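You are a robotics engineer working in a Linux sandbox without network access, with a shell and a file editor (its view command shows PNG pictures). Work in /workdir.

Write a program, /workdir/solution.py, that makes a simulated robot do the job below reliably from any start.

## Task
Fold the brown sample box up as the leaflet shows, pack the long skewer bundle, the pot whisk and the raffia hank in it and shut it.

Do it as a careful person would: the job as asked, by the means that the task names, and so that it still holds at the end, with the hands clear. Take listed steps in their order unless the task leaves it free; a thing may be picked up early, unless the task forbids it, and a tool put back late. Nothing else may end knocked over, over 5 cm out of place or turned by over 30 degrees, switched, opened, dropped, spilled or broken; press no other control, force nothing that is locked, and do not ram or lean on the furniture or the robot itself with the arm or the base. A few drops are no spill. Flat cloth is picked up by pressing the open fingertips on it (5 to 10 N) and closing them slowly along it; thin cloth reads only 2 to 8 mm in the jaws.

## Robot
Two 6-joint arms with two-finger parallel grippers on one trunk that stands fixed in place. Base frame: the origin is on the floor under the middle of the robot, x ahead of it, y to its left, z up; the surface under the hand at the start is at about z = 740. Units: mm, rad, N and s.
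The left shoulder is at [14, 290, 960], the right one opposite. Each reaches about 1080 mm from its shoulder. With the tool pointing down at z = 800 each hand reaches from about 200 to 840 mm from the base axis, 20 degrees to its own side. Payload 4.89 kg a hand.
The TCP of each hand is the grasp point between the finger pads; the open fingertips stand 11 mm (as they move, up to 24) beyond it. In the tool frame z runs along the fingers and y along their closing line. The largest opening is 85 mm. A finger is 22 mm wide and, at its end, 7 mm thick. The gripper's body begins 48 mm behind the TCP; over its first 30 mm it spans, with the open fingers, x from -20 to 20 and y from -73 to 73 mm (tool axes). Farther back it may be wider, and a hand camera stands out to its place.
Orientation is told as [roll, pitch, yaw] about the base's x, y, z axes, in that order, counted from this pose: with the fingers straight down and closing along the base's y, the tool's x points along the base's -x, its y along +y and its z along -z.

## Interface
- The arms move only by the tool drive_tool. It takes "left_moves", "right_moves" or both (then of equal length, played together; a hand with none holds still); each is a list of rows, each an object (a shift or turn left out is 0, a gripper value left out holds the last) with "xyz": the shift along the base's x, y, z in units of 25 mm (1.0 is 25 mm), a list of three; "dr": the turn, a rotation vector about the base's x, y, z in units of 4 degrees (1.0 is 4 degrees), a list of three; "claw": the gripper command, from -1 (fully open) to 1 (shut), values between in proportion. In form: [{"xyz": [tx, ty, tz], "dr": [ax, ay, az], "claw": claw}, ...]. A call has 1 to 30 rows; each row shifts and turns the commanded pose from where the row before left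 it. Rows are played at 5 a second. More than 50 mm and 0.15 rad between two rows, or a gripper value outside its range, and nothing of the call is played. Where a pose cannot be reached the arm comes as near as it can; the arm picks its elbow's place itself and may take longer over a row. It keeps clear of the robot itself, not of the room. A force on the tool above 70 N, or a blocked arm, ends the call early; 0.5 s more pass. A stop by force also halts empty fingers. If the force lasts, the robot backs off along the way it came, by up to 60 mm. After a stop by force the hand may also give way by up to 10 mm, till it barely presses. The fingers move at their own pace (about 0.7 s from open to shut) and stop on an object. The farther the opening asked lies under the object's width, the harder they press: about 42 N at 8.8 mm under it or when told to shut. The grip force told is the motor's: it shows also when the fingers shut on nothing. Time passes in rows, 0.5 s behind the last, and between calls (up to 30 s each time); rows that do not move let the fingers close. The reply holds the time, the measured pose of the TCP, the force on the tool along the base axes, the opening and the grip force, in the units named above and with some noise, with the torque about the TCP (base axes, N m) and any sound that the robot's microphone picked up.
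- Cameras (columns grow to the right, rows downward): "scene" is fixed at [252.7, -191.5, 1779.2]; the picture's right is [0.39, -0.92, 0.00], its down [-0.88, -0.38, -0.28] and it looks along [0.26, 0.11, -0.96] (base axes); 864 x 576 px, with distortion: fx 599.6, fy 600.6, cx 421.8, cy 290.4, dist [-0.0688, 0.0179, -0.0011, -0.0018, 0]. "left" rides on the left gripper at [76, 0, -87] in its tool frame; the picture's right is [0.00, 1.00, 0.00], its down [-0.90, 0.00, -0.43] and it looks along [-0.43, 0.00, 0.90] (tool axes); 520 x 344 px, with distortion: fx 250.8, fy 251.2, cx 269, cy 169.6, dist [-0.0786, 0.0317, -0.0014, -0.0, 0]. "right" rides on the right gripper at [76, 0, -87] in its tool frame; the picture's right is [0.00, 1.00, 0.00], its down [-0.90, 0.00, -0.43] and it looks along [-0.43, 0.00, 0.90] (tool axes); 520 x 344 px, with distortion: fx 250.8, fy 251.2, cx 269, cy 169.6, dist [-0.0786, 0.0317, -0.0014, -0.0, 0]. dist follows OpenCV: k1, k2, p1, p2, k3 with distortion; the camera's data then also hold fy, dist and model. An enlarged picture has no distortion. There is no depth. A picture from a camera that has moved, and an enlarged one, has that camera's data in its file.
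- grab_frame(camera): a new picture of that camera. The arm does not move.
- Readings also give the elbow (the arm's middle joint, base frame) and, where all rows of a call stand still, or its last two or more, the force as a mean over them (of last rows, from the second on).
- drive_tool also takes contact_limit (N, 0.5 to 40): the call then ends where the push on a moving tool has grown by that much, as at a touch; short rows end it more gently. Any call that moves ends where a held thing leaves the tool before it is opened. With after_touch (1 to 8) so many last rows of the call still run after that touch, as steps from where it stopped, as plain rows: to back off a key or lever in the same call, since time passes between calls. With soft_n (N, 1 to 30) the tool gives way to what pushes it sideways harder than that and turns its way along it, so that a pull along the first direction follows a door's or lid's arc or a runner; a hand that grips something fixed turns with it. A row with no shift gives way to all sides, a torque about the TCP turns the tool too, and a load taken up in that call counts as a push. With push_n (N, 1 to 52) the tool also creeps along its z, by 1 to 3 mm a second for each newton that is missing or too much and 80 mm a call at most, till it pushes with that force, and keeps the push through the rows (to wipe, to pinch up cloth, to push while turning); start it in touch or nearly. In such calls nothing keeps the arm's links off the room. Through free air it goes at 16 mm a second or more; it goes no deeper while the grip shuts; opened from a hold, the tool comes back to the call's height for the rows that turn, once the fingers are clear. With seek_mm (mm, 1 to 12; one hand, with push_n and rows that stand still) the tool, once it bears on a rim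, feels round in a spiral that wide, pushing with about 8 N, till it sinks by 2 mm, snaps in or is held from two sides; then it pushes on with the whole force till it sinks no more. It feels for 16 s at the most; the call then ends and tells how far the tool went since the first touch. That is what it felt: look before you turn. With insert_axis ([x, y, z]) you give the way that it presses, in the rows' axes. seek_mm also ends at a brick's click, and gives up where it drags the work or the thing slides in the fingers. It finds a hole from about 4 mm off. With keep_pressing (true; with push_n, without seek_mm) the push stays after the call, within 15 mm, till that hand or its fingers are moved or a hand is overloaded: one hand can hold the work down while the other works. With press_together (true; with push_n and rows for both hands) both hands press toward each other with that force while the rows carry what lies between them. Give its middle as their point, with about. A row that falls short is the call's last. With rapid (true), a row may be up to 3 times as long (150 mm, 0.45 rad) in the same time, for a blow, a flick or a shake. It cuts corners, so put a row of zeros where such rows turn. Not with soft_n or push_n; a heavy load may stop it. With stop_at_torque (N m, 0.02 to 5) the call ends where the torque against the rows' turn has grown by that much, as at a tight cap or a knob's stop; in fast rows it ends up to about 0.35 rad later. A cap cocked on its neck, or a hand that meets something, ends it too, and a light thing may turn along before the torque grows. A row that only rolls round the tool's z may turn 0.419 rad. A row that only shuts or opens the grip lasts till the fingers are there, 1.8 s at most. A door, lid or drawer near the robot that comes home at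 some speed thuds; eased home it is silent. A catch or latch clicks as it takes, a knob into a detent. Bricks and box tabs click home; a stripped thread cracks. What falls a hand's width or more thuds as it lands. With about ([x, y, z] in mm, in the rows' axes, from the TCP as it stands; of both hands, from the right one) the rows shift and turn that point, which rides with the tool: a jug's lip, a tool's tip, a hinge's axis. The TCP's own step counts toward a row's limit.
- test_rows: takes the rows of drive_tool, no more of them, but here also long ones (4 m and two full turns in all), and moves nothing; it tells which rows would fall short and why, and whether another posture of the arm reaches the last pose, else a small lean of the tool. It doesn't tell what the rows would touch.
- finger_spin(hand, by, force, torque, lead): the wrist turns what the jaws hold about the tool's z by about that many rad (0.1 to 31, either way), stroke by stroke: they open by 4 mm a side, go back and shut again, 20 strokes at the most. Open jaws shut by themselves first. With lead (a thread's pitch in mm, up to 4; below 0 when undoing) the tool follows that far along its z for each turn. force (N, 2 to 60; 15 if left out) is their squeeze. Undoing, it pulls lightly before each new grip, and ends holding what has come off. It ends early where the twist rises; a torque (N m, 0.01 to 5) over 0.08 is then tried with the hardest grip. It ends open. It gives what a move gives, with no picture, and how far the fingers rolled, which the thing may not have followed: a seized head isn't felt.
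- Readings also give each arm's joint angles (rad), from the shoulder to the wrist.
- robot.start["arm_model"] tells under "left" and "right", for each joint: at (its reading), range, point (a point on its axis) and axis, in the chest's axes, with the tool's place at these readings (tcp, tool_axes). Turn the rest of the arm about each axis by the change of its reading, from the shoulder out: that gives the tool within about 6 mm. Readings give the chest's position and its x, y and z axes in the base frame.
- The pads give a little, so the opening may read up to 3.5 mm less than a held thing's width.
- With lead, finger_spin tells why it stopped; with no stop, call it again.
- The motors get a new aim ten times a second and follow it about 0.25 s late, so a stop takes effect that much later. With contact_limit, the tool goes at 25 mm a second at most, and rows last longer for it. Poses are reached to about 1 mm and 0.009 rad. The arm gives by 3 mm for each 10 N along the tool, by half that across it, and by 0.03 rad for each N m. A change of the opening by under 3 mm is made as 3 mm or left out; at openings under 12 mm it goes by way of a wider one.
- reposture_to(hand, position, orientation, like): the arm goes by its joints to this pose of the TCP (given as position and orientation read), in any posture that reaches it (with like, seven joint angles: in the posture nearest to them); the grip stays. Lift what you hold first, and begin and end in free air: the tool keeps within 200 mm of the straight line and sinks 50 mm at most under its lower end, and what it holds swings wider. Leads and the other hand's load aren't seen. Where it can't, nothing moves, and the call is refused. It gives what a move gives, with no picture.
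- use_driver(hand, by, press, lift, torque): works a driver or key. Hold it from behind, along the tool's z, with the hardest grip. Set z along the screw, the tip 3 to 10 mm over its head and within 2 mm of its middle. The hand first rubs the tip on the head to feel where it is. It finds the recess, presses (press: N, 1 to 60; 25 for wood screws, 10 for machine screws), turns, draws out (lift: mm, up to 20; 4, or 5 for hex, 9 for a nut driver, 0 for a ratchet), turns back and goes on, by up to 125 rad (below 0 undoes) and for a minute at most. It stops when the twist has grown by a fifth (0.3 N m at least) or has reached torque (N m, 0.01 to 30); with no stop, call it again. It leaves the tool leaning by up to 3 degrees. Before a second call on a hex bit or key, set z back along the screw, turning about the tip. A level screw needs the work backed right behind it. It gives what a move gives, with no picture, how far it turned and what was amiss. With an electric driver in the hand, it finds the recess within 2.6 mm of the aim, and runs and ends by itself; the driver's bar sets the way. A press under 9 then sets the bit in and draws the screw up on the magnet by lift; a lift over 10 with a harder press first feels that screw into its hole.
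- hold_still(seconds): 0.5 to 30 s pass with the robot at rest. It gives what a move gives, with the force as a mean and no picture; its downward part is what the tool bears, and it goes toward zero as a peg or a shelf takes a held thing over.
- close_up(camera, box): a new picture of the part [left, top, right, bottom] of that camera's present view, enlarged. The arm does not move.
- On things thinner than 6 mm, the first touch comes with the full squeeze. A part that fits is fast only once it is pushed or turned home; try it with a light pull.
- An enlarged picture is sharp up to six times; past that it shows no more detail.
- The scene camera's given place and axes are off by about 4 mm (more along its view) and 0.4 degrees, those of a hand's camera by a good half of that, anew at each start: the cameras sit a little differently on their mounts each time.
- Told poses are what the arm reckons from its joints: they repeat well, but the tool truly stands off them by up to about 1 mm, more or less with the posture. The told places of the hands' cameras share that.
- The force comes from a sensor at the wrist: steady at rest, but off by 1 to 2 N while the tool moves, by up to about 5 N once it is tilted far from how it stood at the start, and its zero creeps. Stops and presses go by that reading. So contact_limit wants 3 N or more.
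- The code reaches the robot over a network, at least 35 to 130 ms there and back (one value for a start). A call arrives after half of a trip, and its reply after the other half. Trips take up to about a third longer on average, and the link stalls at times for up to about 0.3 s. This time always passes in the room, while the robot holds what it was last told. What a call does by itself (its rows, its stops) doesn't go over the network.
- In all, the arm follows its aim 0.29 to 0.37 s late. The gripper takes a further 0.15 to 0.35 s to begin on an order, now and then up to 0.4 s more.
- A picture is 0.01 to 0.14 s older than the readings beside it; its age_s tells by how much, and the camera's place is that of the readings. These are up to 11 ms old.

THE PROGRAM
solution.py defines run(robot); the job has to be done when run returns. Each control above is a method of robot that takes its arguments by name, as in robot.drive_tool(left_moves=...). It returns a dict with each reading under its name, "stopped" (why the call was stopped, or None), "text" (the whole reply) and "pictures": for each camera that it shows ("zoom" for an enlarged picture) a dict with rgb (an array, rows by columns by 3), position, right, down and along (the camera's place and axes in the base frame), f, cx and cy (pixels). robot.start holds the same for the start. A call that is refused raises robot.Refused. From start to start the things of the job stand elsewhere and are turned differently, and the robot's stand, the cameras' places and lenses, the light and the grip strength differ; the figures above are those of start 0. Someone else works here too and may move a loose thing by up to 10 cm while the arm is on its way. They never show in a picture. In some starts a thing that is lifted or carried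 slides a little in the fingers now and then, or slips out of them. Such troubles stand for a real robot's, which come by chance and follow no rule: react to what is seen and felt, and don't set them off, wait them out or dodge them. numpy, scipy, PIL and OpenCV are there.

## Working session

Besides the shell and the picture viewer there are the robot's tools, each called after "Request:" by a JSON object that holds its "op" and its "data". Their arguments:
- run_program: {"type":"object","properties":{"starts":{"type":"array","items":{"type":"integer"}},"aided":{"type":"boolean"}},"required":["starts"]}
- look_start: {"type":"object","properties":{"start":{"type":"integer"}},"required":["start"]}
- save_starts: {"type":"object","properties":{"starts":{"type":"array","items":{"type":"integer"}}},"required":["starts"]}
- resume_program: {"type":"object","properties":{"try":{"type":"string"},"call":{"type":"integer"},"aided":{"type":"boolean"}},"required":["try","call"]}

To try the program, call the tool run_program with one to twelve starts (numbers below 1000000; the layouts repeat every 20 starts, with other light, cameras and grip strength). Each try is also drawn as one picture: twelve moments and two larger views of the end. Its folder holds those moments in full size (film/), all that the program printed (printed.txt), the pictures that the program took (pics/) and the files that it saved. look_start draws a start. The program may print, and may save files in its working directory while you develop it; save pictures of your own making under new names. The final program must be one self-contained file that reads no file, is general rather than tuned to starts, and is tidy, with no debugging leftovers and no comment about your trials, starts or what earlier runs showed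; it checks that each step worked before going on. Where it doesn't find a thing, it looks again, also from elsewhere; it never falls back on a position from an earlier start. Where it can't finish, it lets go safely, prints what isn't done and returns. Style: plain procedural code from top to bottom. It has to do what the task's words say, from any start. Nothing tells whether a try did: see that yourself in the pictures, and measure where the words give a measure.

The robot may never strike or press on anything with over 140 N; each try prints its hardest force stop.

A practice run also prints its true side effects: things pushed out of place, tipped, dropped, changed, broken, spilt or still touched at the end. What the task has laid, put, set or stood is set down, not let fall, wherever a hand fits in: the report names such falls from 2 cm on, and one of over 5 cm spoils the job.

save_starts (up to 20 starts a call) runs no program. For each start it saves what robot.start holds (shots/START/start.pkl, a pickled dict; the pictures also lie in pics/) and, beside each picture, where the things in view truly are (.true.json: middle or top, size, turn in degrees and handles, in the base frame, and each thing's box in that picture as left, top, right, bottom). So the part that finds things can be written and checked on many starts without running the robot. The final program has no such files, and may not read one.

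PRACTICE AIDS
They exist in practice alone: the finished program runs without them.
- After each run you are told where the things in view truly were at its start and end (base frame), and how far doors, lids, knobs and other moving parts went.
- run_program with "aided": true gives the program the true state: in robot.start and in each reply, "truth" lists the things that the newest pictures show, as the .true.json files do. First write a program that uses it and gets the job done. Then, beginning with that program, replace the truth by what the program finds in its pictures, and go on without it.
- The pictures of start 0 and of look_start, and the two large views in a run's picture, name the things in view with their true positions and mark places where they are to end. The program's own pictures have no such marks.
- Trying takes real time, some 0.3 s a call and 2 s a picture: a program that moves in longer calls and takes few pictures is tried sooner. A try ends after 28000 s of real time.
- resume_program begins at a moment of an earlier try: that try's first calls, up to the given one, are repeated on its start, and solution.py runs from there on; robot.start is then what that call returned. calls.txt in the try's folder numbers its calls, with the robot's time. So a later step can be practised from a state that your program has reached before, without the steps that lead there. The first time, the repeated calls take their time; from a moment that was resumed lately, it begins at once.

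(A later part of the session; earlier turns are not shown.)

```bash
cd /workdir; ls -R runs/002_start0; head -c 2500 runs/002_start0/printed.txt; cat runs/002_start0/calls.txt
```

```text
runs/002_start0:
calls.txt
film
film.png
pics
printed.txt
solution.py

runs/002_start0/film:
00_0s.png
01_0s.png
02_0s.png
03_3s.png
04_3s.png
05_3s.png
06_3s.png
07_3s.png
08_3s.png
09_3s.png
10_3s.png
11_3s.png

runs/002_start0/pics:
000_left.json
000_left.png
000_right.json
000_right.png
000_scene.json
000_scene.png
002_scene.json
002_scene.png
003_zoom.json
003_zoom.png
004_zoom.json
004_zoom.png
005_zoom.json
005_zoom.png
006_zoom.json
006_zoom.png
007_zoom.json
007_zoom.png
008_zoom.json
008_zoom.png
009_zoom.json
009_zoom.png
/workdir/runs/002_start0 ['.link', 'solution.py', 'printed.txt', 'pics'] True
['Refused', 'start']
t: 2.7
left_position: [425.2, 476.4, 1061.5]
left_orientation: [-0.004, -0.002, 0.0]
left_contact_force: [0.8, -0.4, 0.0]
left_torque: [0.08, 0.11, 0.0]
left_opening: 85.2
left_finger_force: 0.0
left_joint angles: [-0.527, -0.346, 0.0, 2.059, 1.714, 1.566, -0.527]
left_elbow: [-61.0, 342.1, 1359.9]
right_position: [637.2, -398.0, 1025.0]
right_orientation: [0.002, -0.003, -0.002]
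right_contact_force: [0.0, -0.3, -0.5]
right_torque: [0.03, 0.03, 0.0]
right_opening: 85.2
right_finger_force: 0.0
right_joint angles: [-0.197, 0.201, 0.0, 1.653, 1.857, 1.569, -0.195]
right_elbow: [144.9, -430.2, 1376.0]
left joints allow a turn about the tool's z of: [2.443, -3.491]
chest position: [-0.2, -0.2, 960.1]
chest axes: [[1.0, 0.0001, 0.0001], [-0.0001, 1.0, 0.0], [-0.0001, 0.0, 1.0]]
dict_keys(['stopped', 'text', 't', 'left_position', 'left_orientation', 'left_contact_force', 'left_torque', 'left_opening', 'left_finger_force', 'left_joint angles', 'left_elbow', 'right_position', 'right_orientation', 'right_contact_force', 'right_torque', 'right_opening', 'right_finger_force', 'right_joint angles', 'right_elbow', "left joints allow a turn about the tool's z of", 'chest position', 'chest axes', 'truth', 'pictures'])
dict_keys([])
[{'name': 'brown sample box', 'centre': [534.0, 143.0, 741.0], 'size': [223.0, 138.0, 3.0], 'yaw': 2.0, 'tilt': 0, 'foot_top_z': [740.0, 743.0]}, {'name': 'long skewer bundle', 'centre': [497.0, -311.0, 755.0], 'size': [160.0, 23.0, 23.0], 'yaw': 41.0, 'tilt': 0, 'foot_top_z': [744.0, 767.0]}, {'name': 'brown sample box inside', 'top': [534.0, 145.0, 743.0], 'size': [196.0, 101.0], 'yaw': 2.0}, {'name': 'pot whisk', 'centre': [459.0, -265.0, 753.0], 'size': [147.0, 32.0, 18.0], 'yaw': 41.0, 'tilt': 0, 'foot_top_z': [743.0, 762.0]}, {'name': 'raffia hank', 'centre': [419.0, -220.0, 753.0], 'size': [140.0, 28.0, 18.0], 'yaw': 41.0, 'tilt': 0, 'foot_top_z': [744.0, 762.0]}, {'name': 'napkin', 'centre': [795.0, -300.0, 767.0], 'corners': [[670.0, -291.0, 761.0], [799.0, -373.0, 790.0], [899.0, -293.0, 759.0], [762.0, -174.0, 749.0]], 'top_z': 816.0, 'own_corners': [[794.0, -337.0, 740.0], [844.0, -298.0, 741.0], [762.0, -174.0, 749.0], [694.0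, -282.0, 740.0]], 'lies_open': 0.22}, {'name': 'brown sample box lid flap', 'centre': [525.0, 393.0, 741.0], 'handles': [[525.0, 400.0, 741.0]], 'moves': 'turns', 'axis': [1.0, 0.03, 0.0], 'pivot': [526.0, 378.0,1 2.7 s drive_tool
2 2.8 s grab_frame
3 2.9 s close_up
4 2.9 s close_up
5 3.0 s close_up
6 3.1 s close_up
7 3.1 s close_up
8 3.2 s close_up
9 3.3 s close_up
```

```bash
cd /workdir; python3 -c "
from PIL import Image
im=Image.new('RGB',(864*2,576*2))
for k,i in enumerate([3,4,5,6]):
    im.paste(Image.open(f'runs/002_start0/pics/00{i}_zoom.png'),((k%2)*864,(k//2)*576))
im.save('v/m.png')
"
```

```text
(no output)
```

View /workdir/v/m.png

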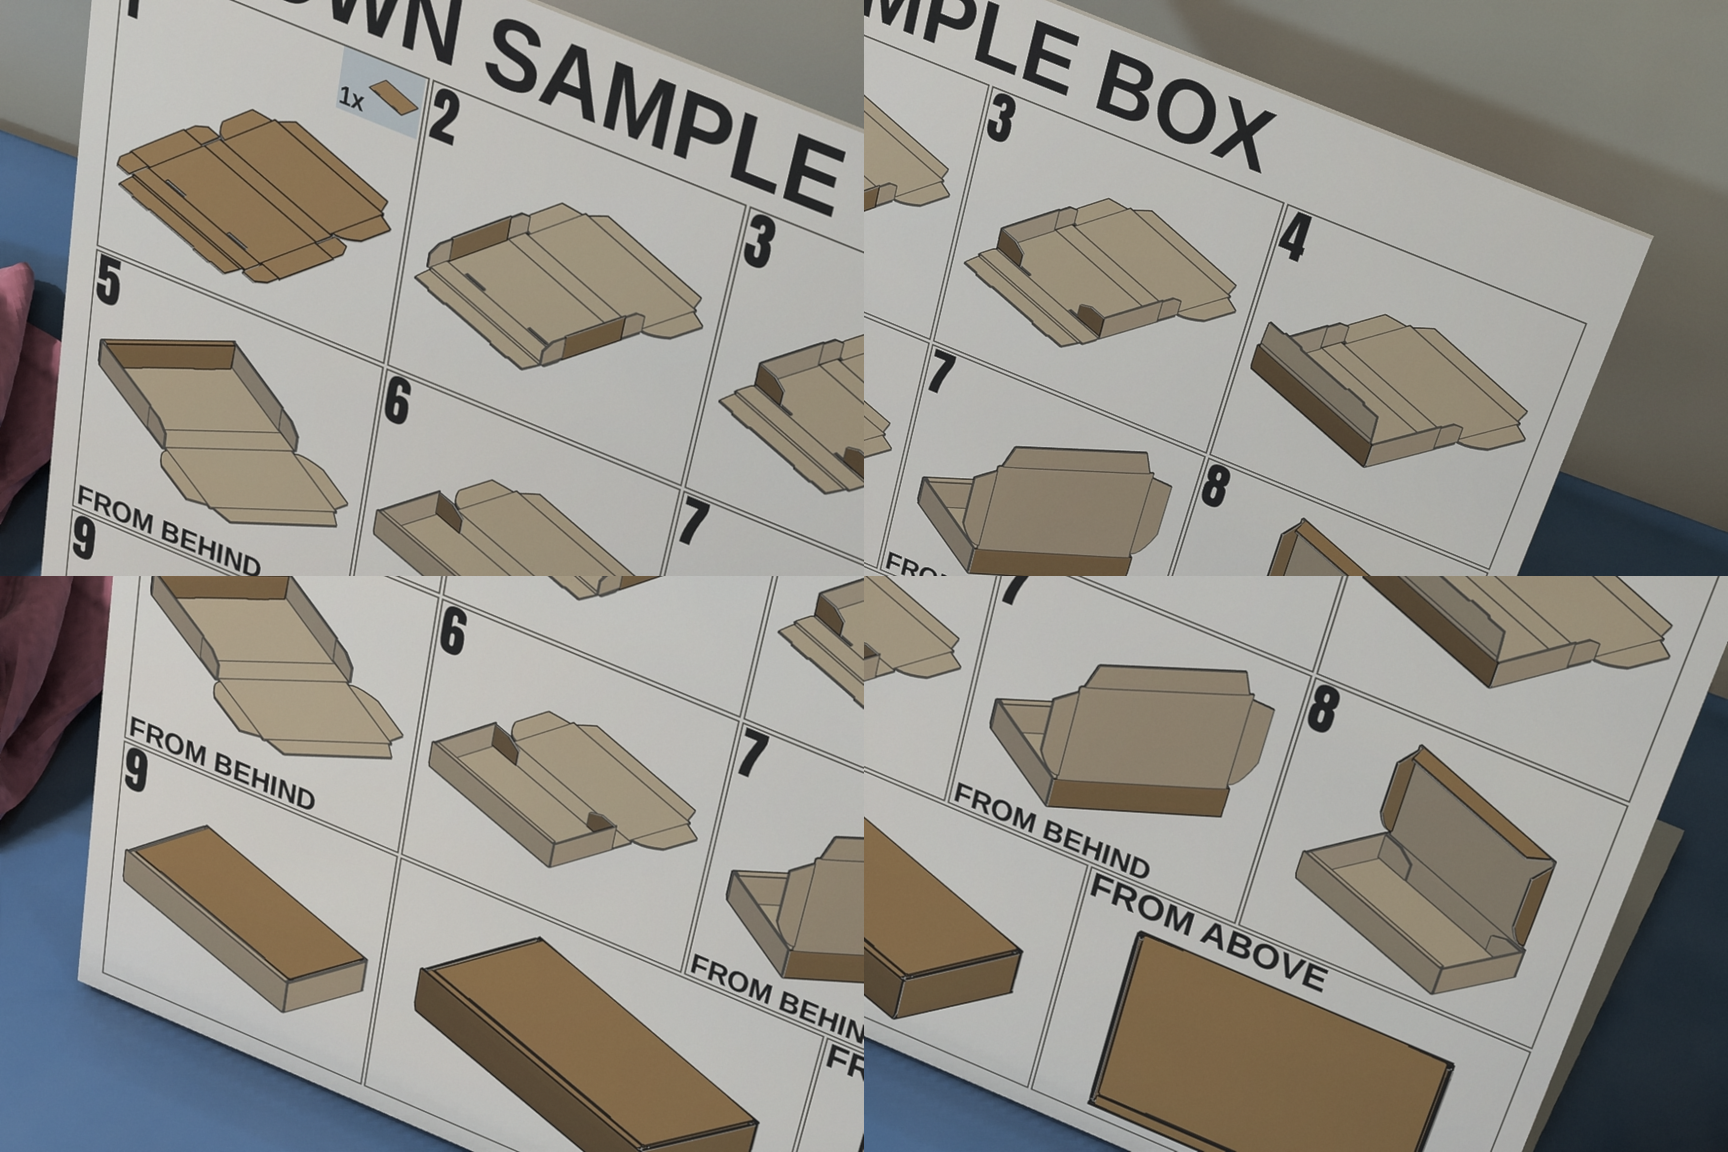

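View /workdir/runs/002_start0/pics/009_zoom.png

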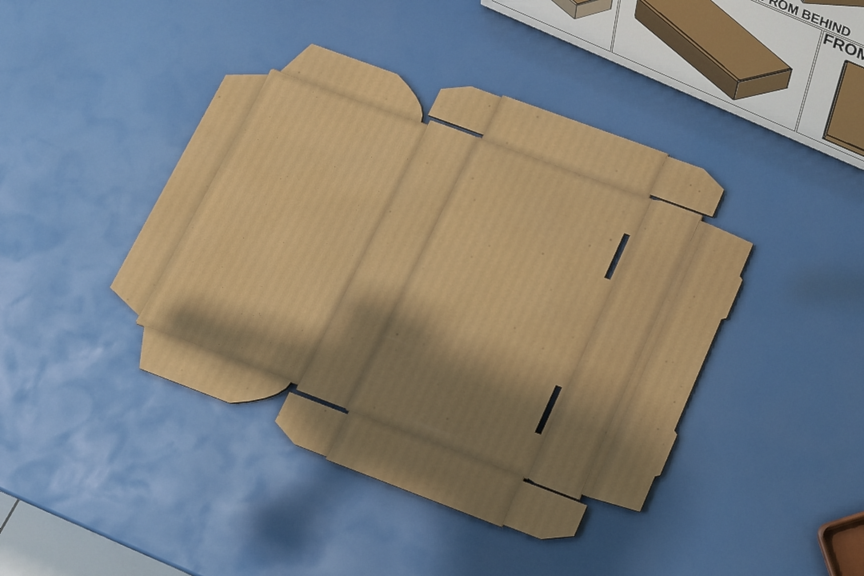

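View /workdir/runs/002_start0/film.png

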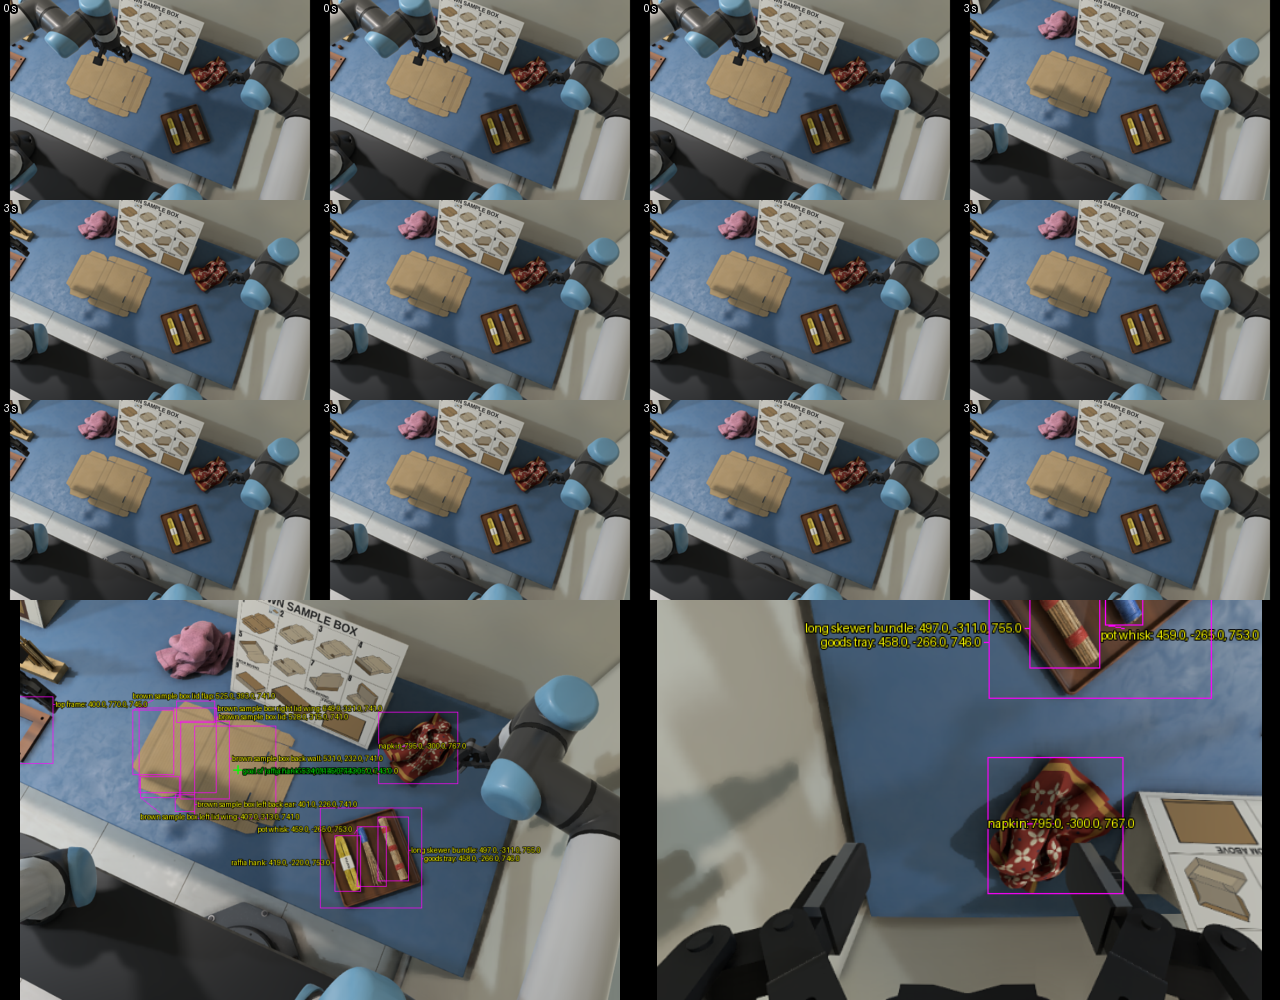

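```bash
cd /workdir; mkdir -p dev; cat > dev/cam.py <<'EOF'
import numpy as np, json, cv2
from PIL import Image
def load(p):
    c=json.load(open(p.replace('.png','.json')))
    c={k:(np.array(v,float) if isinstance(v,list) else v) for k,v in c.items()}
    c['rgb']=np.array(Image.open(p).convert('RGB'))
    return c
def project(c,P):
    d=np.asarray(P,float)-c['position']
    z=d@c['along']; x=d@c['right']/z; y=d@c['down']/z
    if 'dist' in c:
        k1,k2,p1,p2,k3=c['dist']; r2=x*x+y*y
        g=1+k1*r2+k2*r2*r2+k3*r2**3
        x,y=x*g+2*p1*x*y+p2*(r2+2*x*x), y*g+p1*(r2+2*y*y)+2*p2*x*y
    return np.stack([c['f']*x+c['cx'],c.get('fy',c['f'])*y+c['cy']],-1)
def rect(c,o,yaw,u0,u1,v0,v1,z,s):
    u,v=np.meshgrid(np.arange(u0,u1,1/s),np.arange(v1,v0,-1/s))
    ca,sa=np.cos(yaw),np.sin(yaw)
    P=np.stack([o[0]+u*ca-v*sa,o[1]+u*sa+v*ca,np.full_like(u,z)],-1)
    q=project(c,P).astype(np.float32)
    return cv2.remap(c['rgb'],q[...,0],q[...,1],cv2.INTER_CUBIC)
EOF
python3 -c "
import sys; sys.path.insert(0,'dev')
from cam import *
import pickle
im=Image.new('RGB',(5*340,4*300))
for i in range(20):
    s=pickle.load(open(f'shots/{i}/start.pkl','rb'))
    c=s['pictures']['scene'] if 'pictures' in s else s['scene']
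    r=rect(c,(0,0),-np.pi/2,-680,680,-100,1100,740,0.25).copy()
    for x in range(0,1100,100):
        cv2.line(r,(0,int((1100-x)/4)),(8 if x%500 else 20,int((1100-x)/4)),(255,255,0))
    cv2.line(r,(170,0),(170,8),(255,255,0))
    cv2.putText(r,str(i),(20,20),0,0.6,(255,0,0),2)
    im.paste(Image.fromarray(r),((i%5)*340,(i//5)*300))
    print(i,c['position'],c['f'],s['left_position'],s['right_position'],s['left_orientation'],s['right_orientation'])
im.save('v/m.png')
"
```

```text
0 [ 252.7 -191.5 1779.2] 599.6 [550.9, 101.8, 1061.7] [637.2, -398.1, 1024.9] [0.0, 0.0, 0.0] [0.002, -0.003, -0.002]
1 [ 348.9 -150.4 1744.2] 567.6 [635.4, 57.4, 993.5] [484.6, -391.4, 1072.0] [0.0, 0.0, 0.0] [-0.002, 0.0, 0.002]
2 [ 178.7  -13.3 1741.4] 630.6 [552.7, 92.3, 989.8] [596.6, -329.4, 1018.8] [0.0, 0.0, 0.0] [0.0, 0.0, 0.0]
3 [ 264.7  -86.8 1755.7] 546.5 [655.3, 203.5, 1032.5] [541.7, -286.7, 979.6] [0.0, 0.0, 0.002] [0.0, 0.0, 0.0]
4 [ 218.2 -180.8 1751.4] 656.2 [559.7, 28.9, 1043.2] [509.1, -461.6, 1065.8] [0.0, 0.0, 0.002] [0.0, 0.0, 0.004]
5 [  38.8  -47.1 1783.7] 738.8 [595.7, 210.1, 1024.0] [681.1, -370.7, 990.5] [0.0, 0.0, 0.0] [0.0, 0.0, 0.0]
6 [ 173.5   55.9 1710.1] 620.3 [650.8, 204.0, 975.1] [610.9, -369.6, 1021.5] [0.0, -0.002, 0.002] [-0.001, -0.003, 0.003]
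7 [ 294.8  628.5 1385.4] 589.5 [547.7, 119.2, 1041.1] [559.4, -406.0, 1050.2] [0.0, 0.0, 0.0] [0.0, 0.0, 0.0]
8 [ 266.5   61.4 1816.2] 650.1 [657.8, 312.2, 1080.2] [519.1, -212.9, 1044.1] [0.0, 0.0, 0.0] [0.002, -0.002, -0.004]
9 [ 344.3 -184.9 1752.7] 508.1 [554.4, 81.7, 1080.6] [609.4, -405.7, 1066.1] [0.0, 0.0, 0.0] [0.003, -0.002, 0.0]
10 [ 180.5  -84.4 1767.9] 661.6 [677.7, 245.2, 992.2] [645.0, -393.9, 986.9] [0.0, 0.002, 0.002] [0.0, 0.003, 0.002]
11 [ 327.7  545.5 1488.4] 535.6 [559.3, -30.5, 978.3] [479.3, -400.4, 993.6] [0.0, 0.0, 0.0] [0.0, 0.0, 0.001]
12 [ 274.6   80.1 1767.2] 629.5 [535.8, 289.2, 1061.4] [620.6, -266.2, 1046.5] [0.0, 0.0, 0.0] [0.0, 0.0, 0.0]
13 [ 378.9  -56.9 1744.1] 478.4 [545.8, 128.2, 1077.7] [499.8, -253.2, 1068.2] [0.0, -0.002, 0.0] [0.0, 0.0, -0.002]
14 [  91.3   10.4 1718.6] 659.0 [641.8, 81.1, 1007.7] [421.9, -369.2, 1066.2] [0.0, 0.0, 0.0] [0.0, -0.002, 0.0]
15 [ 301.6  118.  1810.4] 466.6 [646.6, 210.7, 1021.6] [682.2, -314.2, 1068.3] [0.0, 0.0, 0.0] [0.0, 0.0, 0.0]
16 [ 157.5  610.1 1366.1] 572.9 [559.9, 33.2, 1037.8] [615.9, -399.9, 988.3] [0.0, 0.0, 0.0] [-0.002, -0.002, 0.002]
17 [ 177.   808.5 1669.6] 738.8 [549.8, 108.7, 1039.2] [530.3, -413.5, 1079.8] [0.0, 0.0, 0.0] [0.002, 0.002, 0.0]
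18 [ 306.2  705.  1521.4] 725.6 [587.1, 190.9, 1058.7] [696.6, -405.2, 1001.1] [0.0, 0.0, 0.0] [0.0, 0.0, 0.0]
19 [ 261.5  -45.8 1741.8] 686.1 [543.5, 137.0, 1068.0] [532.1, -272.9, 1019.1] [0.0, 0.0, 0.0] [-0.002, 0.0, 0.0]
```

View /workdir/v/m.png

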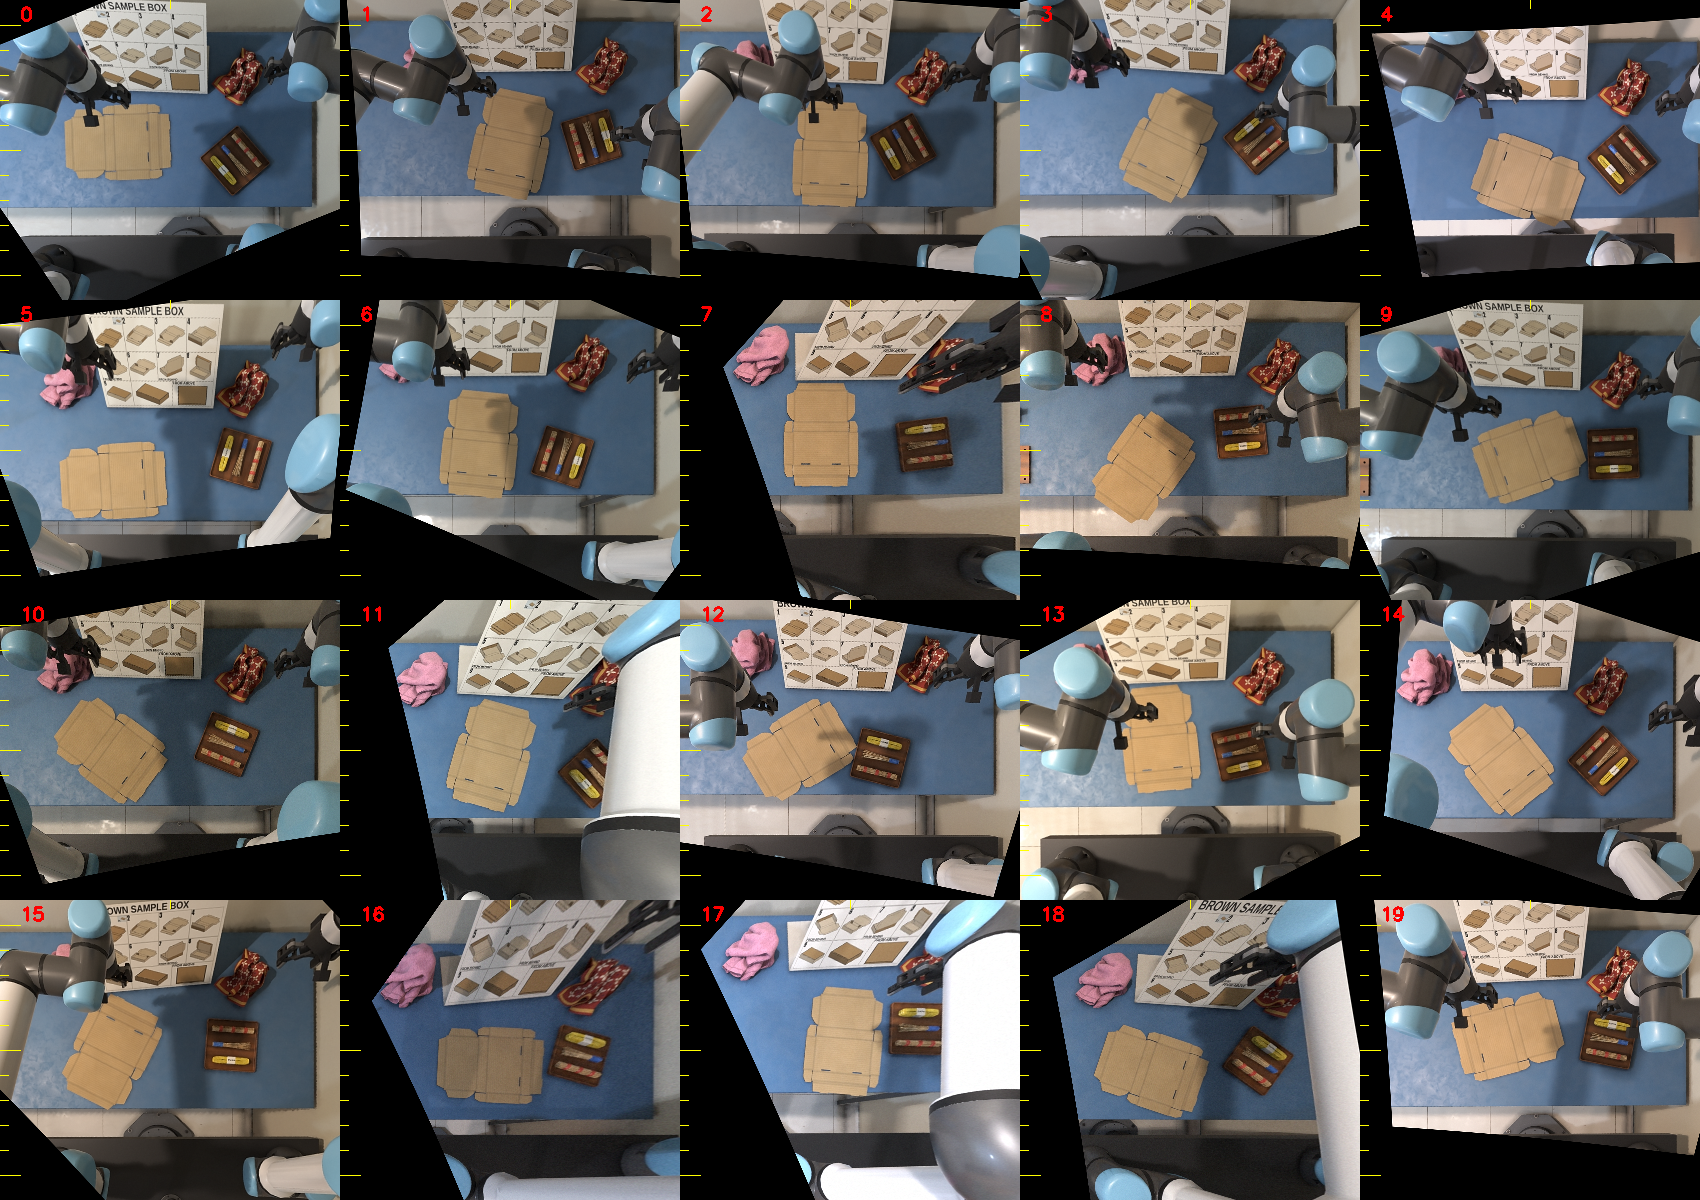

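```bash
cd /workdir; python3 -c "
import sys; sys.path.insert(0,'dev')
from cam import *
c=load('runs/002_start0/pics/009_zoom.png')
s=3
r=rect(c,(534,143),np.radians(1.9),-170,170,-175,285,743,s).copy()
for u in range(-160,161,20):
    x=int((u+170)*s); cv2.line(r,(x,0),(x,10),(255,255,0)); cv2.putText(r,str(u),(x-14,24),0,0.4,(255,255,0),1)
for v in range(-160,281,20):
    y=int((285-v)*s); cv2.line(r,(0,y),(10,y),(255,255,0)); cv2.putText(r,str(v),(12,y+4),0,0.4,(255,255,0),1)
Image.fromarray(r).save('v/m.png')
import json
acc={}
for i in range(20):
  for cam in ['scene','left','right']:
    t=json.load(open(f'shots/{i}/pics/000_{cam}.true.json'))['things']
    d={x['name']:x for x in t}
    if 'brown sample box' not in d: continue
    b=d['brown sample box']; a=np.radians(b['yaw']); R=np.array([[np.cos(a),np.sin(a)],[-np.sin(a),np.cos(a)]])
    for n,x in d.items():
        if 'pivot' in x:
            f=lambda p:R@(np.array(p[:2])-b['centre'][:2])
            acc.setdefault(n,[]).append(np.r_[f(x['pivot']),f(x['centre']),f(x.get('handles',[x['centre']])[0]),R@x['axis'][:2]])
for n,v in acc.items(): print(n[17:],len(v),np.round(np.mean(v,0),1))
"
```

```text
front wall 33 [  0.1 -69.    0.3 -88.2   0.3 -88.2  -1.   -0. ]
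wall top 33 [   0.3 -107.2    0.4 -110.5    0.4 -110.5   -1.    -0. ]
inner wall 24 [   0.5 -113.7    0.5 -132.3    0.7 -143.    -1.    -0. ]
right side 45 [111.4   0.3 130.7   0.4 130.7   0.4   0.   -1. ]
right front ear 30 [ 131.3  -65.5  130.6  -88.9  126.4 -106.4   -1.     0. ]
back wall 57 [ 0.  69.  -0.2 88.3 -0.2 88.3  1.   0. ]
left side 39 [-111.5   -0.2 -130.7   -0.3 -130.7   -0.3   -0.     1. ]
left front ear 27 [-131.   -65.8 -130.   -89.3 -122.1 -106.7   -1.    -0. ]
right back ear 54 [131.1  66.  130.1  87.7 126.  103.3   1.    0. ]
left lid wing 33 [-107.2  171.1 -121.3  173.7 -129.3  181.7   -0.     1. ]
left back ear 39 [-131.3   65.4 -130.6   87.1 -122.7  102.9    1.     0. ]
lid 39 [ -0.2 107.1  -0.2 171.2  -0.2 171.2   1.    0. ]
lid flap 33 [-1.000e-01  2.350e+02 -2.000e-01  2.501e+02 -1.000e-01  2.573e+02
  1.000e+00  0.000e+00]
right lid wing 42 [106.8 171.5 120.7 174.1 128.8 182.1   0.   -1. ]
```

View /workdir/v/m.png

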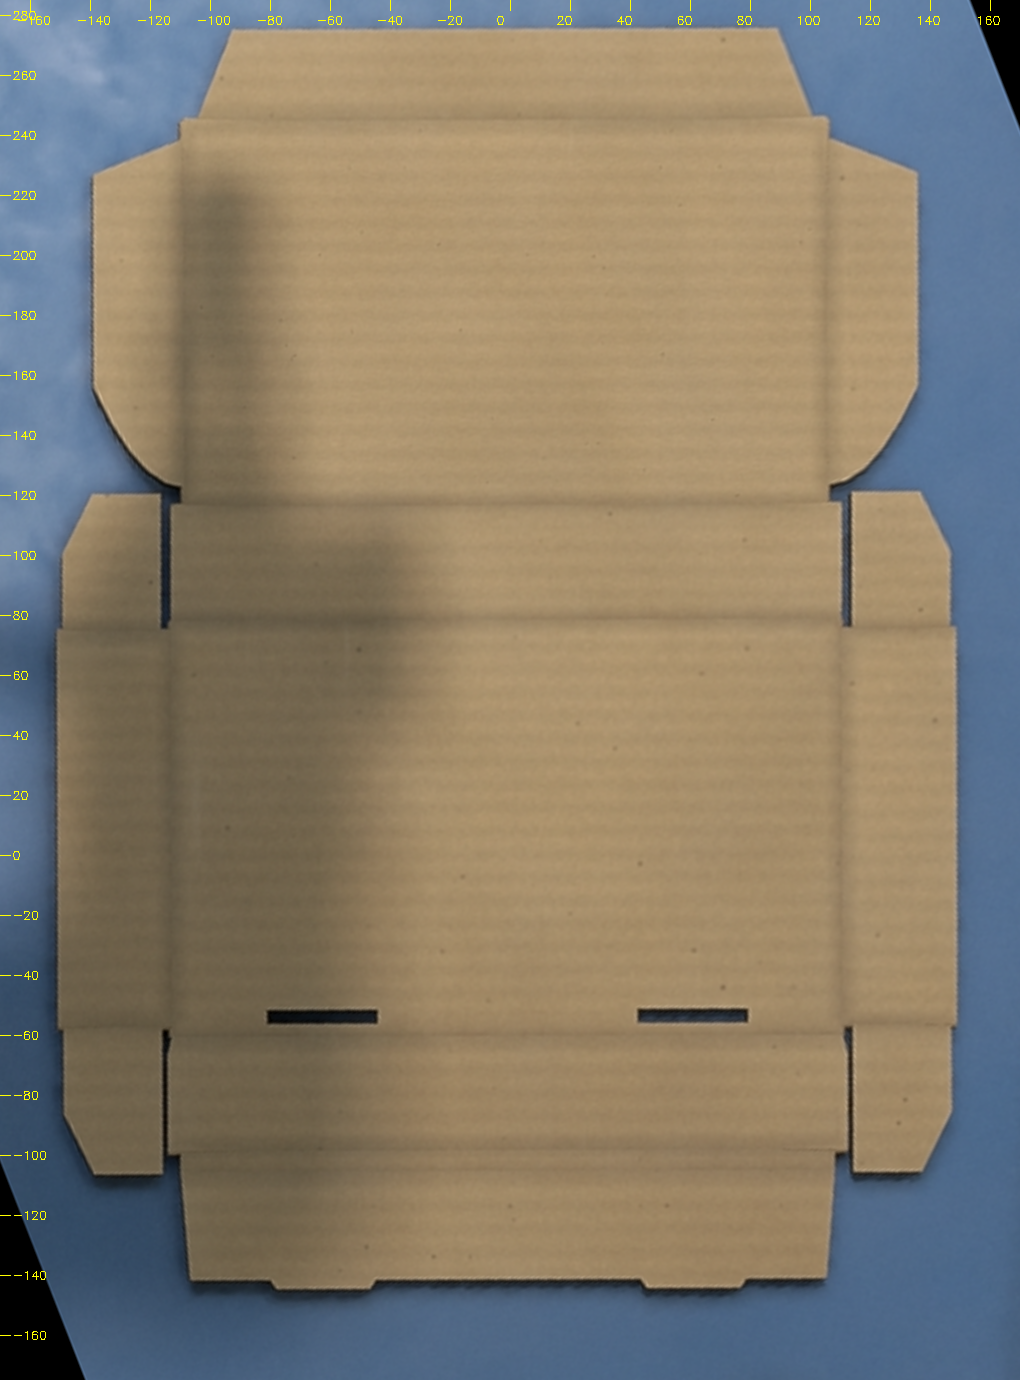

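```bash
cd /workdir
cat > dev/lib.py <<'EOF'
import numpy as np, math, cv2
from scipy.spatial.transform import Rotation as Rot
HANDS=('left','right')
R0=np.diag([-1.,1.,-1.])
S={}
D=np.radians
def unit(v):
    v=np.asarray(v,float); return v/np.linalg.norm(v)
def rot(axis,deg): return Rot.from_rotvec(unit(axis)*D(deg)).as_matrix()
def measured(h):
    r=S['r']; return np.array(r[h+'_position']),Rot.from_euler('xyz',r[h+'_orientation']).as_matrix()@R0
def init(robot):
    S['robot']=robot; S['r']=robot.start; S['truth']={}
    for h in HANDS:
        p,R=measured(h); w=S['r'][h+'_opening']
        S[h]=(p,R,85. if w>83 else 0. if w<2 else w)
    keep(robot.start)
def keep(r):
    for t in r.get('truth') or []:
        S['truth'][t['name'].replace('brown sample box ','')]=dict(t,t=r.get('t',S['r'].get('t')))
def reach(w):
    return math.sqrt(57.5**2-(w/2-5.5)**2)-33.0
def tip(p,R,w=0.,off=(0,0,0)):
    "pose of the TCP whose fingertip middle (+off in tool axes) is at p"
    return (np.asarray(p,float)-R@(np.array([0,0,reach(w)])+off),R,w)
def tipnow(h,cmd=False):
    p,R=S[h][:2] if cmd else measured(h)
    return p+R[:,2]*reach(S[h][2])
def axes(z,x):
    z=unit(z); x=np.asarray(x,float); x=unit(x-z*(x@z)); return np.column_stack([x,np.cross(z,x),z])
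def rows_for(paths,step,turn):
    rows={h:[] for h in paths}; ends={h:[] for h in paths}
    n=max(len(v) for v in paths.values()); cur={h:S[h] for h in paths}
    for i in range(n):
        seg={}
        for h,v in paths.items():
            g=v[min(i,len(v)-1)]
            seg[h]=(g[0]-cur[h][0],Rot.from_matrix(g[1]@cur[h][1].T).as_rotvec(),g)
        k=max(1,max(math.ceil(max(np.linalg.norm(d)/step,np.linalg.norm(a)/turn)-1e-6) for d,a,_ in seg.values()))
        for h,(d,a,g) in seg.items():
            for j in range(1,k+1):
                w=cur[h][2]+(g[2]-cur[h][2])*j/k
                rows[h].append({'xyz':(d/k/25).tolist(),'dr':(np.degrees(a)/k/4).tolist(),'claw':float(np.clip(1-2*w/85,-1,1))})
                ends[h].append((cur[h][0]+d*j/k,Rot.from_rotvec(a*j/k).as_matrix()@cur[h][1],w))
            cur[h]=g
    return rows,ends
def go(left=None,right=None,step=40.,turn=0.14,**kw):
    paths={h:(v if isinstance(v,list) else [v]) for h,v in (('left',left),('right',right)) if v is not None}
    rows,ends=rows_for(paths,step,turn)
    n=len(next(iter(rows.values())))
    for a in range(0,n,30):
        r=S['robot'].drive_tool(**{h+'_moves':v[a:a+30] for h,v in rows.items()},**kw)
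        S['r']=r; keep(r); S['calls']=S.get('calls',0)+1
        for h in paths:
            S[h]=ends[h][min(a+30,n)-1]
        if r['stopped'] or 'push_n' in kw:
            for h in paths: S[h]=(*measured(h),S[h][2])
        if r['stopped']:
            print('  STOP:',r['stopped']); return r
    return r
def mv(h,p,**kw): return go(**{h:p},**kw)
def shift(h,d,w=None,**kw):
    p,R,w0=S[h]; return mv(h,(p+np.asarray(d,float),R,w0 if w is None else w),**kw)
def test(left=None,right=None):
    paths={h:(v if isinstance(v,list) else [v]) for h,v in (('left',left),('right',right)) if v is not None}
    rows,_=rows_for(paths,2000,3.)
    return S['robot'].test_rows(**{h+'_moves':v for h,v in rows.items()})['text']
def box():
    b=S['truth']['brown sample box']
    a=D(b['yaw']); 
    ax=[]
    for n,sg in (('front wall',-1),('back wall',1)):
        t=S['truth'].get(n)
        if t and t['t']==b['t']: a=math.atan2(sg*t['axis'][1],sg*t['axis'][0])
    S['o']=np.array([b['centre'][0],b['centre'][1],740.]); S['B']=rot((0,0,1),np.degrees(a))
def W(u,v,z): return S['o']+S['B']@np.array([u,v,z],float)
def V(u,v,z): return S['B']@np.array([u,v,z],float)
def toB(p): return S['B'].T@(p-S['o'])
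SHORT={'left side':'LS','right side':'RS','left front ear':'LFE','right front ear':'RFE','left back ear':'LBE','right back ear':'RBE','front wall':'FW','wall top':'WT','inner wall':'IW','back wall':'BW','lid':'LID','left lid wing':'LW','right lid wing':'RW','lid flap':'FL'}
def say(tag='',hands=HANDS):
    r=S['r']; T=S['truth']; s=f"[{S.get('calls',0)}] {tag}: "
    for h in hands:
        e=np.round(measured(h)[0]-S[h][0],1)
        s+=f"{h[0].upper()} tip{np.round(toB(tipnow(h)),1).tolist()} e{e.tolist()} F{np.round(S['B'].T@r[h+'_contact_force'],1).tolist()} w{r[h+'_opening']} "
    b=T.get('brown sample box')
    if b: s+=f"| box {b['centre']} {b['yaw']} tilt {b['tilt']}{'' if b['t']==r['t'] else '?'} "
    s+=' '.join(f"{k}={T[n]['now']:.0f}" for n,k in SHORT.items() if n in T and T[n]['t']==r['t'] and abs(T[n]['now'])>0.5)
    for l in r['text'].split('\n'):
        if not l.startswith(('t:','left_','right_','chest','left joints','right joints')): s+=' // '+l
    print(s)
def project(c,P):
    d=np.asarray(P,float)-c['position']
    z=d@c['along']; x=d@c['right']/z; y=d@c['down']/z
    if 'dist' in c:
        k1,k2,p1,p2,k3=c['dist']; r2=x*x+y*y
        g=1+k1*r2+k2*r2*r2+k3*r2**3
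        x,y=x*g+2*p1*x*y+p2*(r2+2*x*x), y*g+p1*(r2+2*y*y)+2*p2*x*y
    return np.stack([c['f']*x+c['cx'],c.get('fy',c['f'])*y+c['cy']],-1)
def frame(cam='scene'):
    r=S['robot'].grab_frame(camera=cam); S['calls']=S.get('calls',0)+1; keep(r); S['cam_'+cam]=r['pictures'][cam]; return r['pictures'][cam]
def zoom(p=None,half=170):
    c=S.get('cam_scene') or (S['robot'].start.get('scene') or S['robot'].start.get('pictures',{}).get('scene')) or frame()
    S['cam_scene']=c
    p=W(0,0,20) if p is None else p
    q=project(c,p); k=half*c['f']/((p-c['position'])@c['along'])
    b=[int(max(0,q[0]-1.5*k)),int(max(0,q[1]-k)),int(min(863,q[0]+1.5*k)),int(min(575,q[1]+k))]
    r=S['robot'].close_up(camera='scene',box=b); S['calls']=S.get('calls',0)+1; keep(r); return r['pictures']['zoom']
EOF
cat > dev/sheet.py <<'EOF'
import sys,glob,os
from PIL import Image, ImageDraw
d=sys.argv[1] if len(sys.argv)>1 and sys.argv[1]!='-' else sorted(glob.glob('/workdir/runs/*'))[-1]
if not os.path.exists(d): d=sorted(glob.glob('/workdir/runs/'+d+'*'))[0]
fs=[f for f in sorted(glob.glob(d+'/pics/*.png')) if not os.path.basename(f).startswith('000')]
sel=sys.argv[2] if len(sys.argv)>2 else ':'
if ':' in sel: fs=fs[slice(*[int(x) if x else None for x in sel.split(':')])]
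else: fs=[f for f in fs if int(os.path.basename(f).split('_')[0]) in map(int,sel.split(','))]
nc=int(sys.argv[3]) if len(sys.argv)>3 else (2 if len(fs)<=4 else 3)
w=int(sys.argv[4]) if len(sys.argv)>4 else 1320//nc; h=w*2//3
im=Image.new('RGB',(w*nc,h*((len(fs)+nc-1)//nc)))
for i,f in enumerate(fs):
    p=Image.open(f).convert('RGB'); k=min(w/p.width,h/p.height); p=p.resize((int(p.width*k),int(p.height*k)),Image.LANCZOS)
    ImageDraw.Draw(p).text((4,4),os.path.basename(f)[:-4],fill=(255,255,0)); im.paste(p,((i%nc)*w,(i//nc)*h))
im.save('/workdir/v/m.png'); print(d,len(fs))
EOF
cat > solution.py <<'EOF'
exec(open('/workdir/dev/lib.py').read())
def run(robot):
    init(robot); box(); say('start')
    RL=axes(V(0,0.45,-1)*[1,-1,1],V(1,0,0)*-1)
    RR=axes((0,0,-1),V(1,0,0)*-1)
    RL=axes(V(0,-0.5,-1),V(-1,0,0))
    go(left=tip(W(0,30,120),RL),right=tip(W(-160,0,150)+[0,-250,0],RR)); say('above')
    go(left=tip(W(0,30,20),RL)); say('low')
    shift('left',(0,0,-25),contact_limit=4,step=2); say('touch')
    for i in range(3):
        shift('left',(0,0,-1)); say('press')
    shift('left',(0,0,0)); say('zero')
    shift('left',(0,0,0)); say('zero')
    frame()
    RR=axes((0,0,-1),V(1,0,0))
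    print(test(right=tip(W(-170,0,100),RR)))
    RR=axes((0,0,-1),V(-1,0,0))
    go(right=[tip(W(-170,0,100),RR),tip(W(-170,0,10),RR)]); say('beside')
    shift('right',(0,0,-14),contact_limit=4,step=1); say('touch')
    for i in range(6):
        shift('right',(0,0,0.4)); say('up',['right'])
    zoom(half=220); frame('right'); frame('left')
EOF
```

```text
(no output)
```

Request:
{"op": "run_program", "data": {"starts": [0], "aided": true}}

```text
start 0: the program ran to its end; ended at 23 s after 21 calls; force stops 0; side effects: sample box is still touched; picture: runs/003_start0/film.png
truly, at the start (base frame, mm): brown sample box middle [534.0, 143.0, 741.0], turned 2.0 degrees; long skewer bundle middle [497.0, -311.0, 755.0], turned 41.0 degrees; brown sample box inside top [534.0, 145.0, 743.0], turned 2.0 degrees; pot whisk middle [459.0, -265.0, 753.0], turned 41.0 degrees; raffia hank middle [419.0, -220.0, 753.0], turned 41.0 degrees; napkin middle [795.0, -300.0, 767.0], its own corners [[794.0, -337.0, 740.0], [844.0, -298.0, 741.0], [762.0, -174.0, 749.0], [694.0, -282.0, 740.0]], 22% lying open; brown sample box front wall middle [537.0, 55.0, 741.0], turned to -0.0 degrees (shut 90.0, open 0.0); brown sample box wall top middle [538.0, 33.0, 741.0], turned to -0.0 degrees (shut 90.0, open 0.0); brown sample box inner wall middle [538.0, 11.0, 741.0], turned to 0.0 degrees (shut 90.0, open 0.0); brown sample box right side middle [664.0, 148.0, 741.0], turned to 0.0 degrees (shut 90.0, open 0.0); brown sample box right front ear middle [667.0, 59.0, 741.0], turned to 0.0 degrees (shut 90.0, open 0.0); brown sample box back wall middle [531.0, 232.0, 741.0], turned to -0.0 degrees (shut 90.0, open 0.0); brown sample box left side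 middle [403.0, 139.0, 741.0], turned to 0.0 degrees (shut 90.0, open 0.0); brown sample box left front ear middle [407.0, 50.0, 741.0], turned to 0.0 degrees (shut 90.0, open 0.0); goods tray middle [458.0, -266.0, 746.0], turned 41.0 degrees; brown sample box right back ear middle [661.0, 235.0, 741.0], turned to 0.0 degrees (shut 90.0, open 0.0)
truly, at the end (base frame, mm): brown sample box middle [534.0, 143.0, 741.0], turned 2.0 degrees; long skewer bundle middle [497.0, -311.0, 755.0], turned 41.0 degrees; brown sample box inside top [534.0, 145.0, 743.0], turned 2.0 degrees; pot whisk middle [459.0, -265.0, 753.0], turned 41.0 degrees; raffia hank middle [419.0, -220.0, 753.0], turned 41.0 degrees; brown sample box left side middle [403.0, 139.0, 742.0], turned to 0.0 degrees (shut 90.0, open 0.0); brown sample box back wall middle [531.0, 232.0, 741.0], turned to 0.0 degrees (shut 90.0, open 0.0); brown sample box left back ear middle [401.0, 226.0, 742.0], turned to 0.0 degrees (shut 90.0, open 0.0); brown sample box left front ear middle [407.0, 50.0, 742.0], turned to 0.0 degrees (shut 90.0, open 0.0); brown sample box front wall middle [537.0, 55.0, 742.0], turned to -0.0 degrees (shut 90.0, open 0.0); brown sample box lid middle [528.0, 315.0, 741.0], turned to -0.0 degrees (shut 90.0, open 0.0); brown sample box right side middle [665.0, 148.0, 742.0], turned to 0.0 degrees (shut 90.0, open 0.0); brown sample box right back ear middle [661.0, 235.0, 742.0], turned to 0.0 degrees (shut 90.0, open 0.0); brown sample box wall top middle [538.0, 33.0, 742.0], turned to -0.0 degrees (shut 90.0, open 0.0); brown sample box inner wall middle [538.0, 11.0, 741.0], turned to -0.0 degrees (shut 90.0, open 0.0); brown sample box right lid wing middle [649.0, 321.0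, 741.0], turned to 0.0 degrees (shut 90.0, open 0.0)
truly, parts that move: brown sample box front wall turns from 90 (shut) to 0 (open) degrees: -0 at the start, -0 to -0 on the way, -0 at the end; brown sample box wall top turns from 90 (shut) to 0 (open) degrees: -0 at the start, -0 to -0 on the way, -0 at the end; brown sample box inner wall turns from 90 (shut) to 0 (open) degrees: 0 at the start, 0 to 0 on the way, -0 at the end; brown sample box right side turns from 90 (shut) to 0 (open) degrees: 0 at the start, 0 to 0 on the way, 0 at the end; brown sample box right front ear turns from 90 (shut) to 0 (open) degrees: 0 at the start, 0 to 0 on the way, 0 at the end; brown sample box back wall turns from 90 (shut) to 0 (open) degrees: -0 at the start, -0 to -0 on the way, 0 at the end; brown sample box left side turns from 90 (shut) to 0 (open) degrees: 0 at the start, 0 to 0 on the way, 0 at the end; brown sample box left front ear turns from 90 (shut) to 0 (open) degrees: 0 at the start, 0 to 0 on the way, 0 at the end
 along as the tool got
[4] press: L tip[0.9, 30.4, 3.9] e[0.0, 0.0, 0.8] F[1.6, -0.8, 3.0] w0.0 R tip[-167.2, -250.1, 149.9] e[0.2, -0.2, -0.1] F[0.4, -0.0, 0.1] w0.0 | box [534.0, 143.0, 741.0] 2.0 tilt 0 
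[5] press: L tip[0.9, 30.4, 3.7] e[0.0, 0.1, 1.6] F[1.2, -0.7, 5.4] w0.0 R tip[-167.3, -250.2, 149.9] e[0.1, -0.3, -0.1] F[0.5, 0.2, -0.2] w0.0 | box [534.0, 143.0, 741.0] 2.0 tilt 0 
[6] press: L tip[0.8, 30.4, 3.5] e[-0.1, 0.1, 2.4] F[0.2, -0.8, 8.4] w0.0 R tip[-167.3, -250.2, 149.9] e[0.1, -0.3, -0.1] F[0.3, 0.1, -0.3] w0.0 | box [534.0, 143.0, 741.0] 2.0 tilt 0 
[7] zero: L tip[0.8, 30.4, 3.4] e[-0.1, 0.1, 2.3] F[0.5, -0.7, 7.9] w0.0 R tip[-167.3, -250.2, 149.9] e[0.1, -0.3, -0.1] F[0.5, 0.2, -0.1] w0.0 | box [534.0, 143.0, 741.0] 2.0 tilt 0 
[8] zero: L tip[0.8, 30.4, 3.4] e[-0.1, 0.1, 2.3] F[0.5, -0.5, 8.0] w0.0 R tip[-167.3, -250.2, 149.9] e[0.1, -0.3, -0.1] F[0.5, -0.0, -0.2] w0.0 | box [534.0, 143.0, 741.0] 2.0 tilt 0 
right hand would fall short: row 2 (row 2: joint 6 at its end (1 is at the shoulder); short by 67.0 mm and 0.82 rad; another posture of the arm reaches the last pose)
[10] beside: L tip[0.9, 30.4, 3.5] e[0.0, 0.1, 2.4] F[0.3, -0.9, 8.5] w0.0 R tip[-169.8, -0.2, 9.7] e[0.2, -0.1, -0.3] F[0.3, 0.1, 0.0] w0.0 | box [534.0, 143.0, 741.0] 2.0 tilt 0 
  STOP: stopped in row 12 (right hand): the force on the tool changed by as much as was asked; the commanded pose now lies on the row's line, as far along as the tool got
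[11] touch: L tip[1.0, 30.7, 3.9] e[0.1, 0.3, 2.8] F[1.9, -1.3, 2.1] w0.0 R tip[-170.1, -0.0, -0.2] e[0.0, 0.0, 0.0] F[0.0, 0.0, 0.4] w0.0 | box [534.0, 143.0, 741.0] 2.0 tilt 0  // stopped in row 12 (right hand): the force on the tool changed by as much as was asked; the commanded pose now lies on the row's line, as far along as the tool got
[12] up: R tip[-170.1, -0.0, -0.2] e[0.0, 0.0, -0.4] F[0.1, -0.0, 0.5] w0.0 | box [534.0, 143.0, 741.0] 2.0 tilt 0 
[13] up: R tip[-170.1, -0.0, 0.9] e[0.0, 0.0, 0.3] F[0.0, 0.2, -0.3] w0.0 | box [534.0, 143.0, 741.0] 2.0 tilt 0 
[14] up: R tip[-170.1, -0.0, 0.8] e[0.0, 0.0, -0.2] F[-0.1, 0.1, -0.3] w0.0 | box [534.0, 143.0, 741.0] 2.0 tilt 0 
[15] up: R tip[-170.0, 0.1, 0.9] e[0.0, 0.1, -0.5] F[0.1, 0.1, -0.5] w0.0 | box [534.0, 143.0, 741.0] 2.0 tilt 0 
[16] up: R tip[-170.1, -0.0, 2.0] e[0.0, 0.0, 0.2] F[-0.1, 0.0, -0.2] w0.0 | box [534.0, 143.0, 741.0] 2.0 tilt 0 
[17] up: R tip[-170.2, -0.0, 1.9] e[-0.1, 0.0, -0.3] F[0.0, 0.2, -0.3] w0.0 | box [534.0, 143.0, 741.0] 2.0 tilt 0
```

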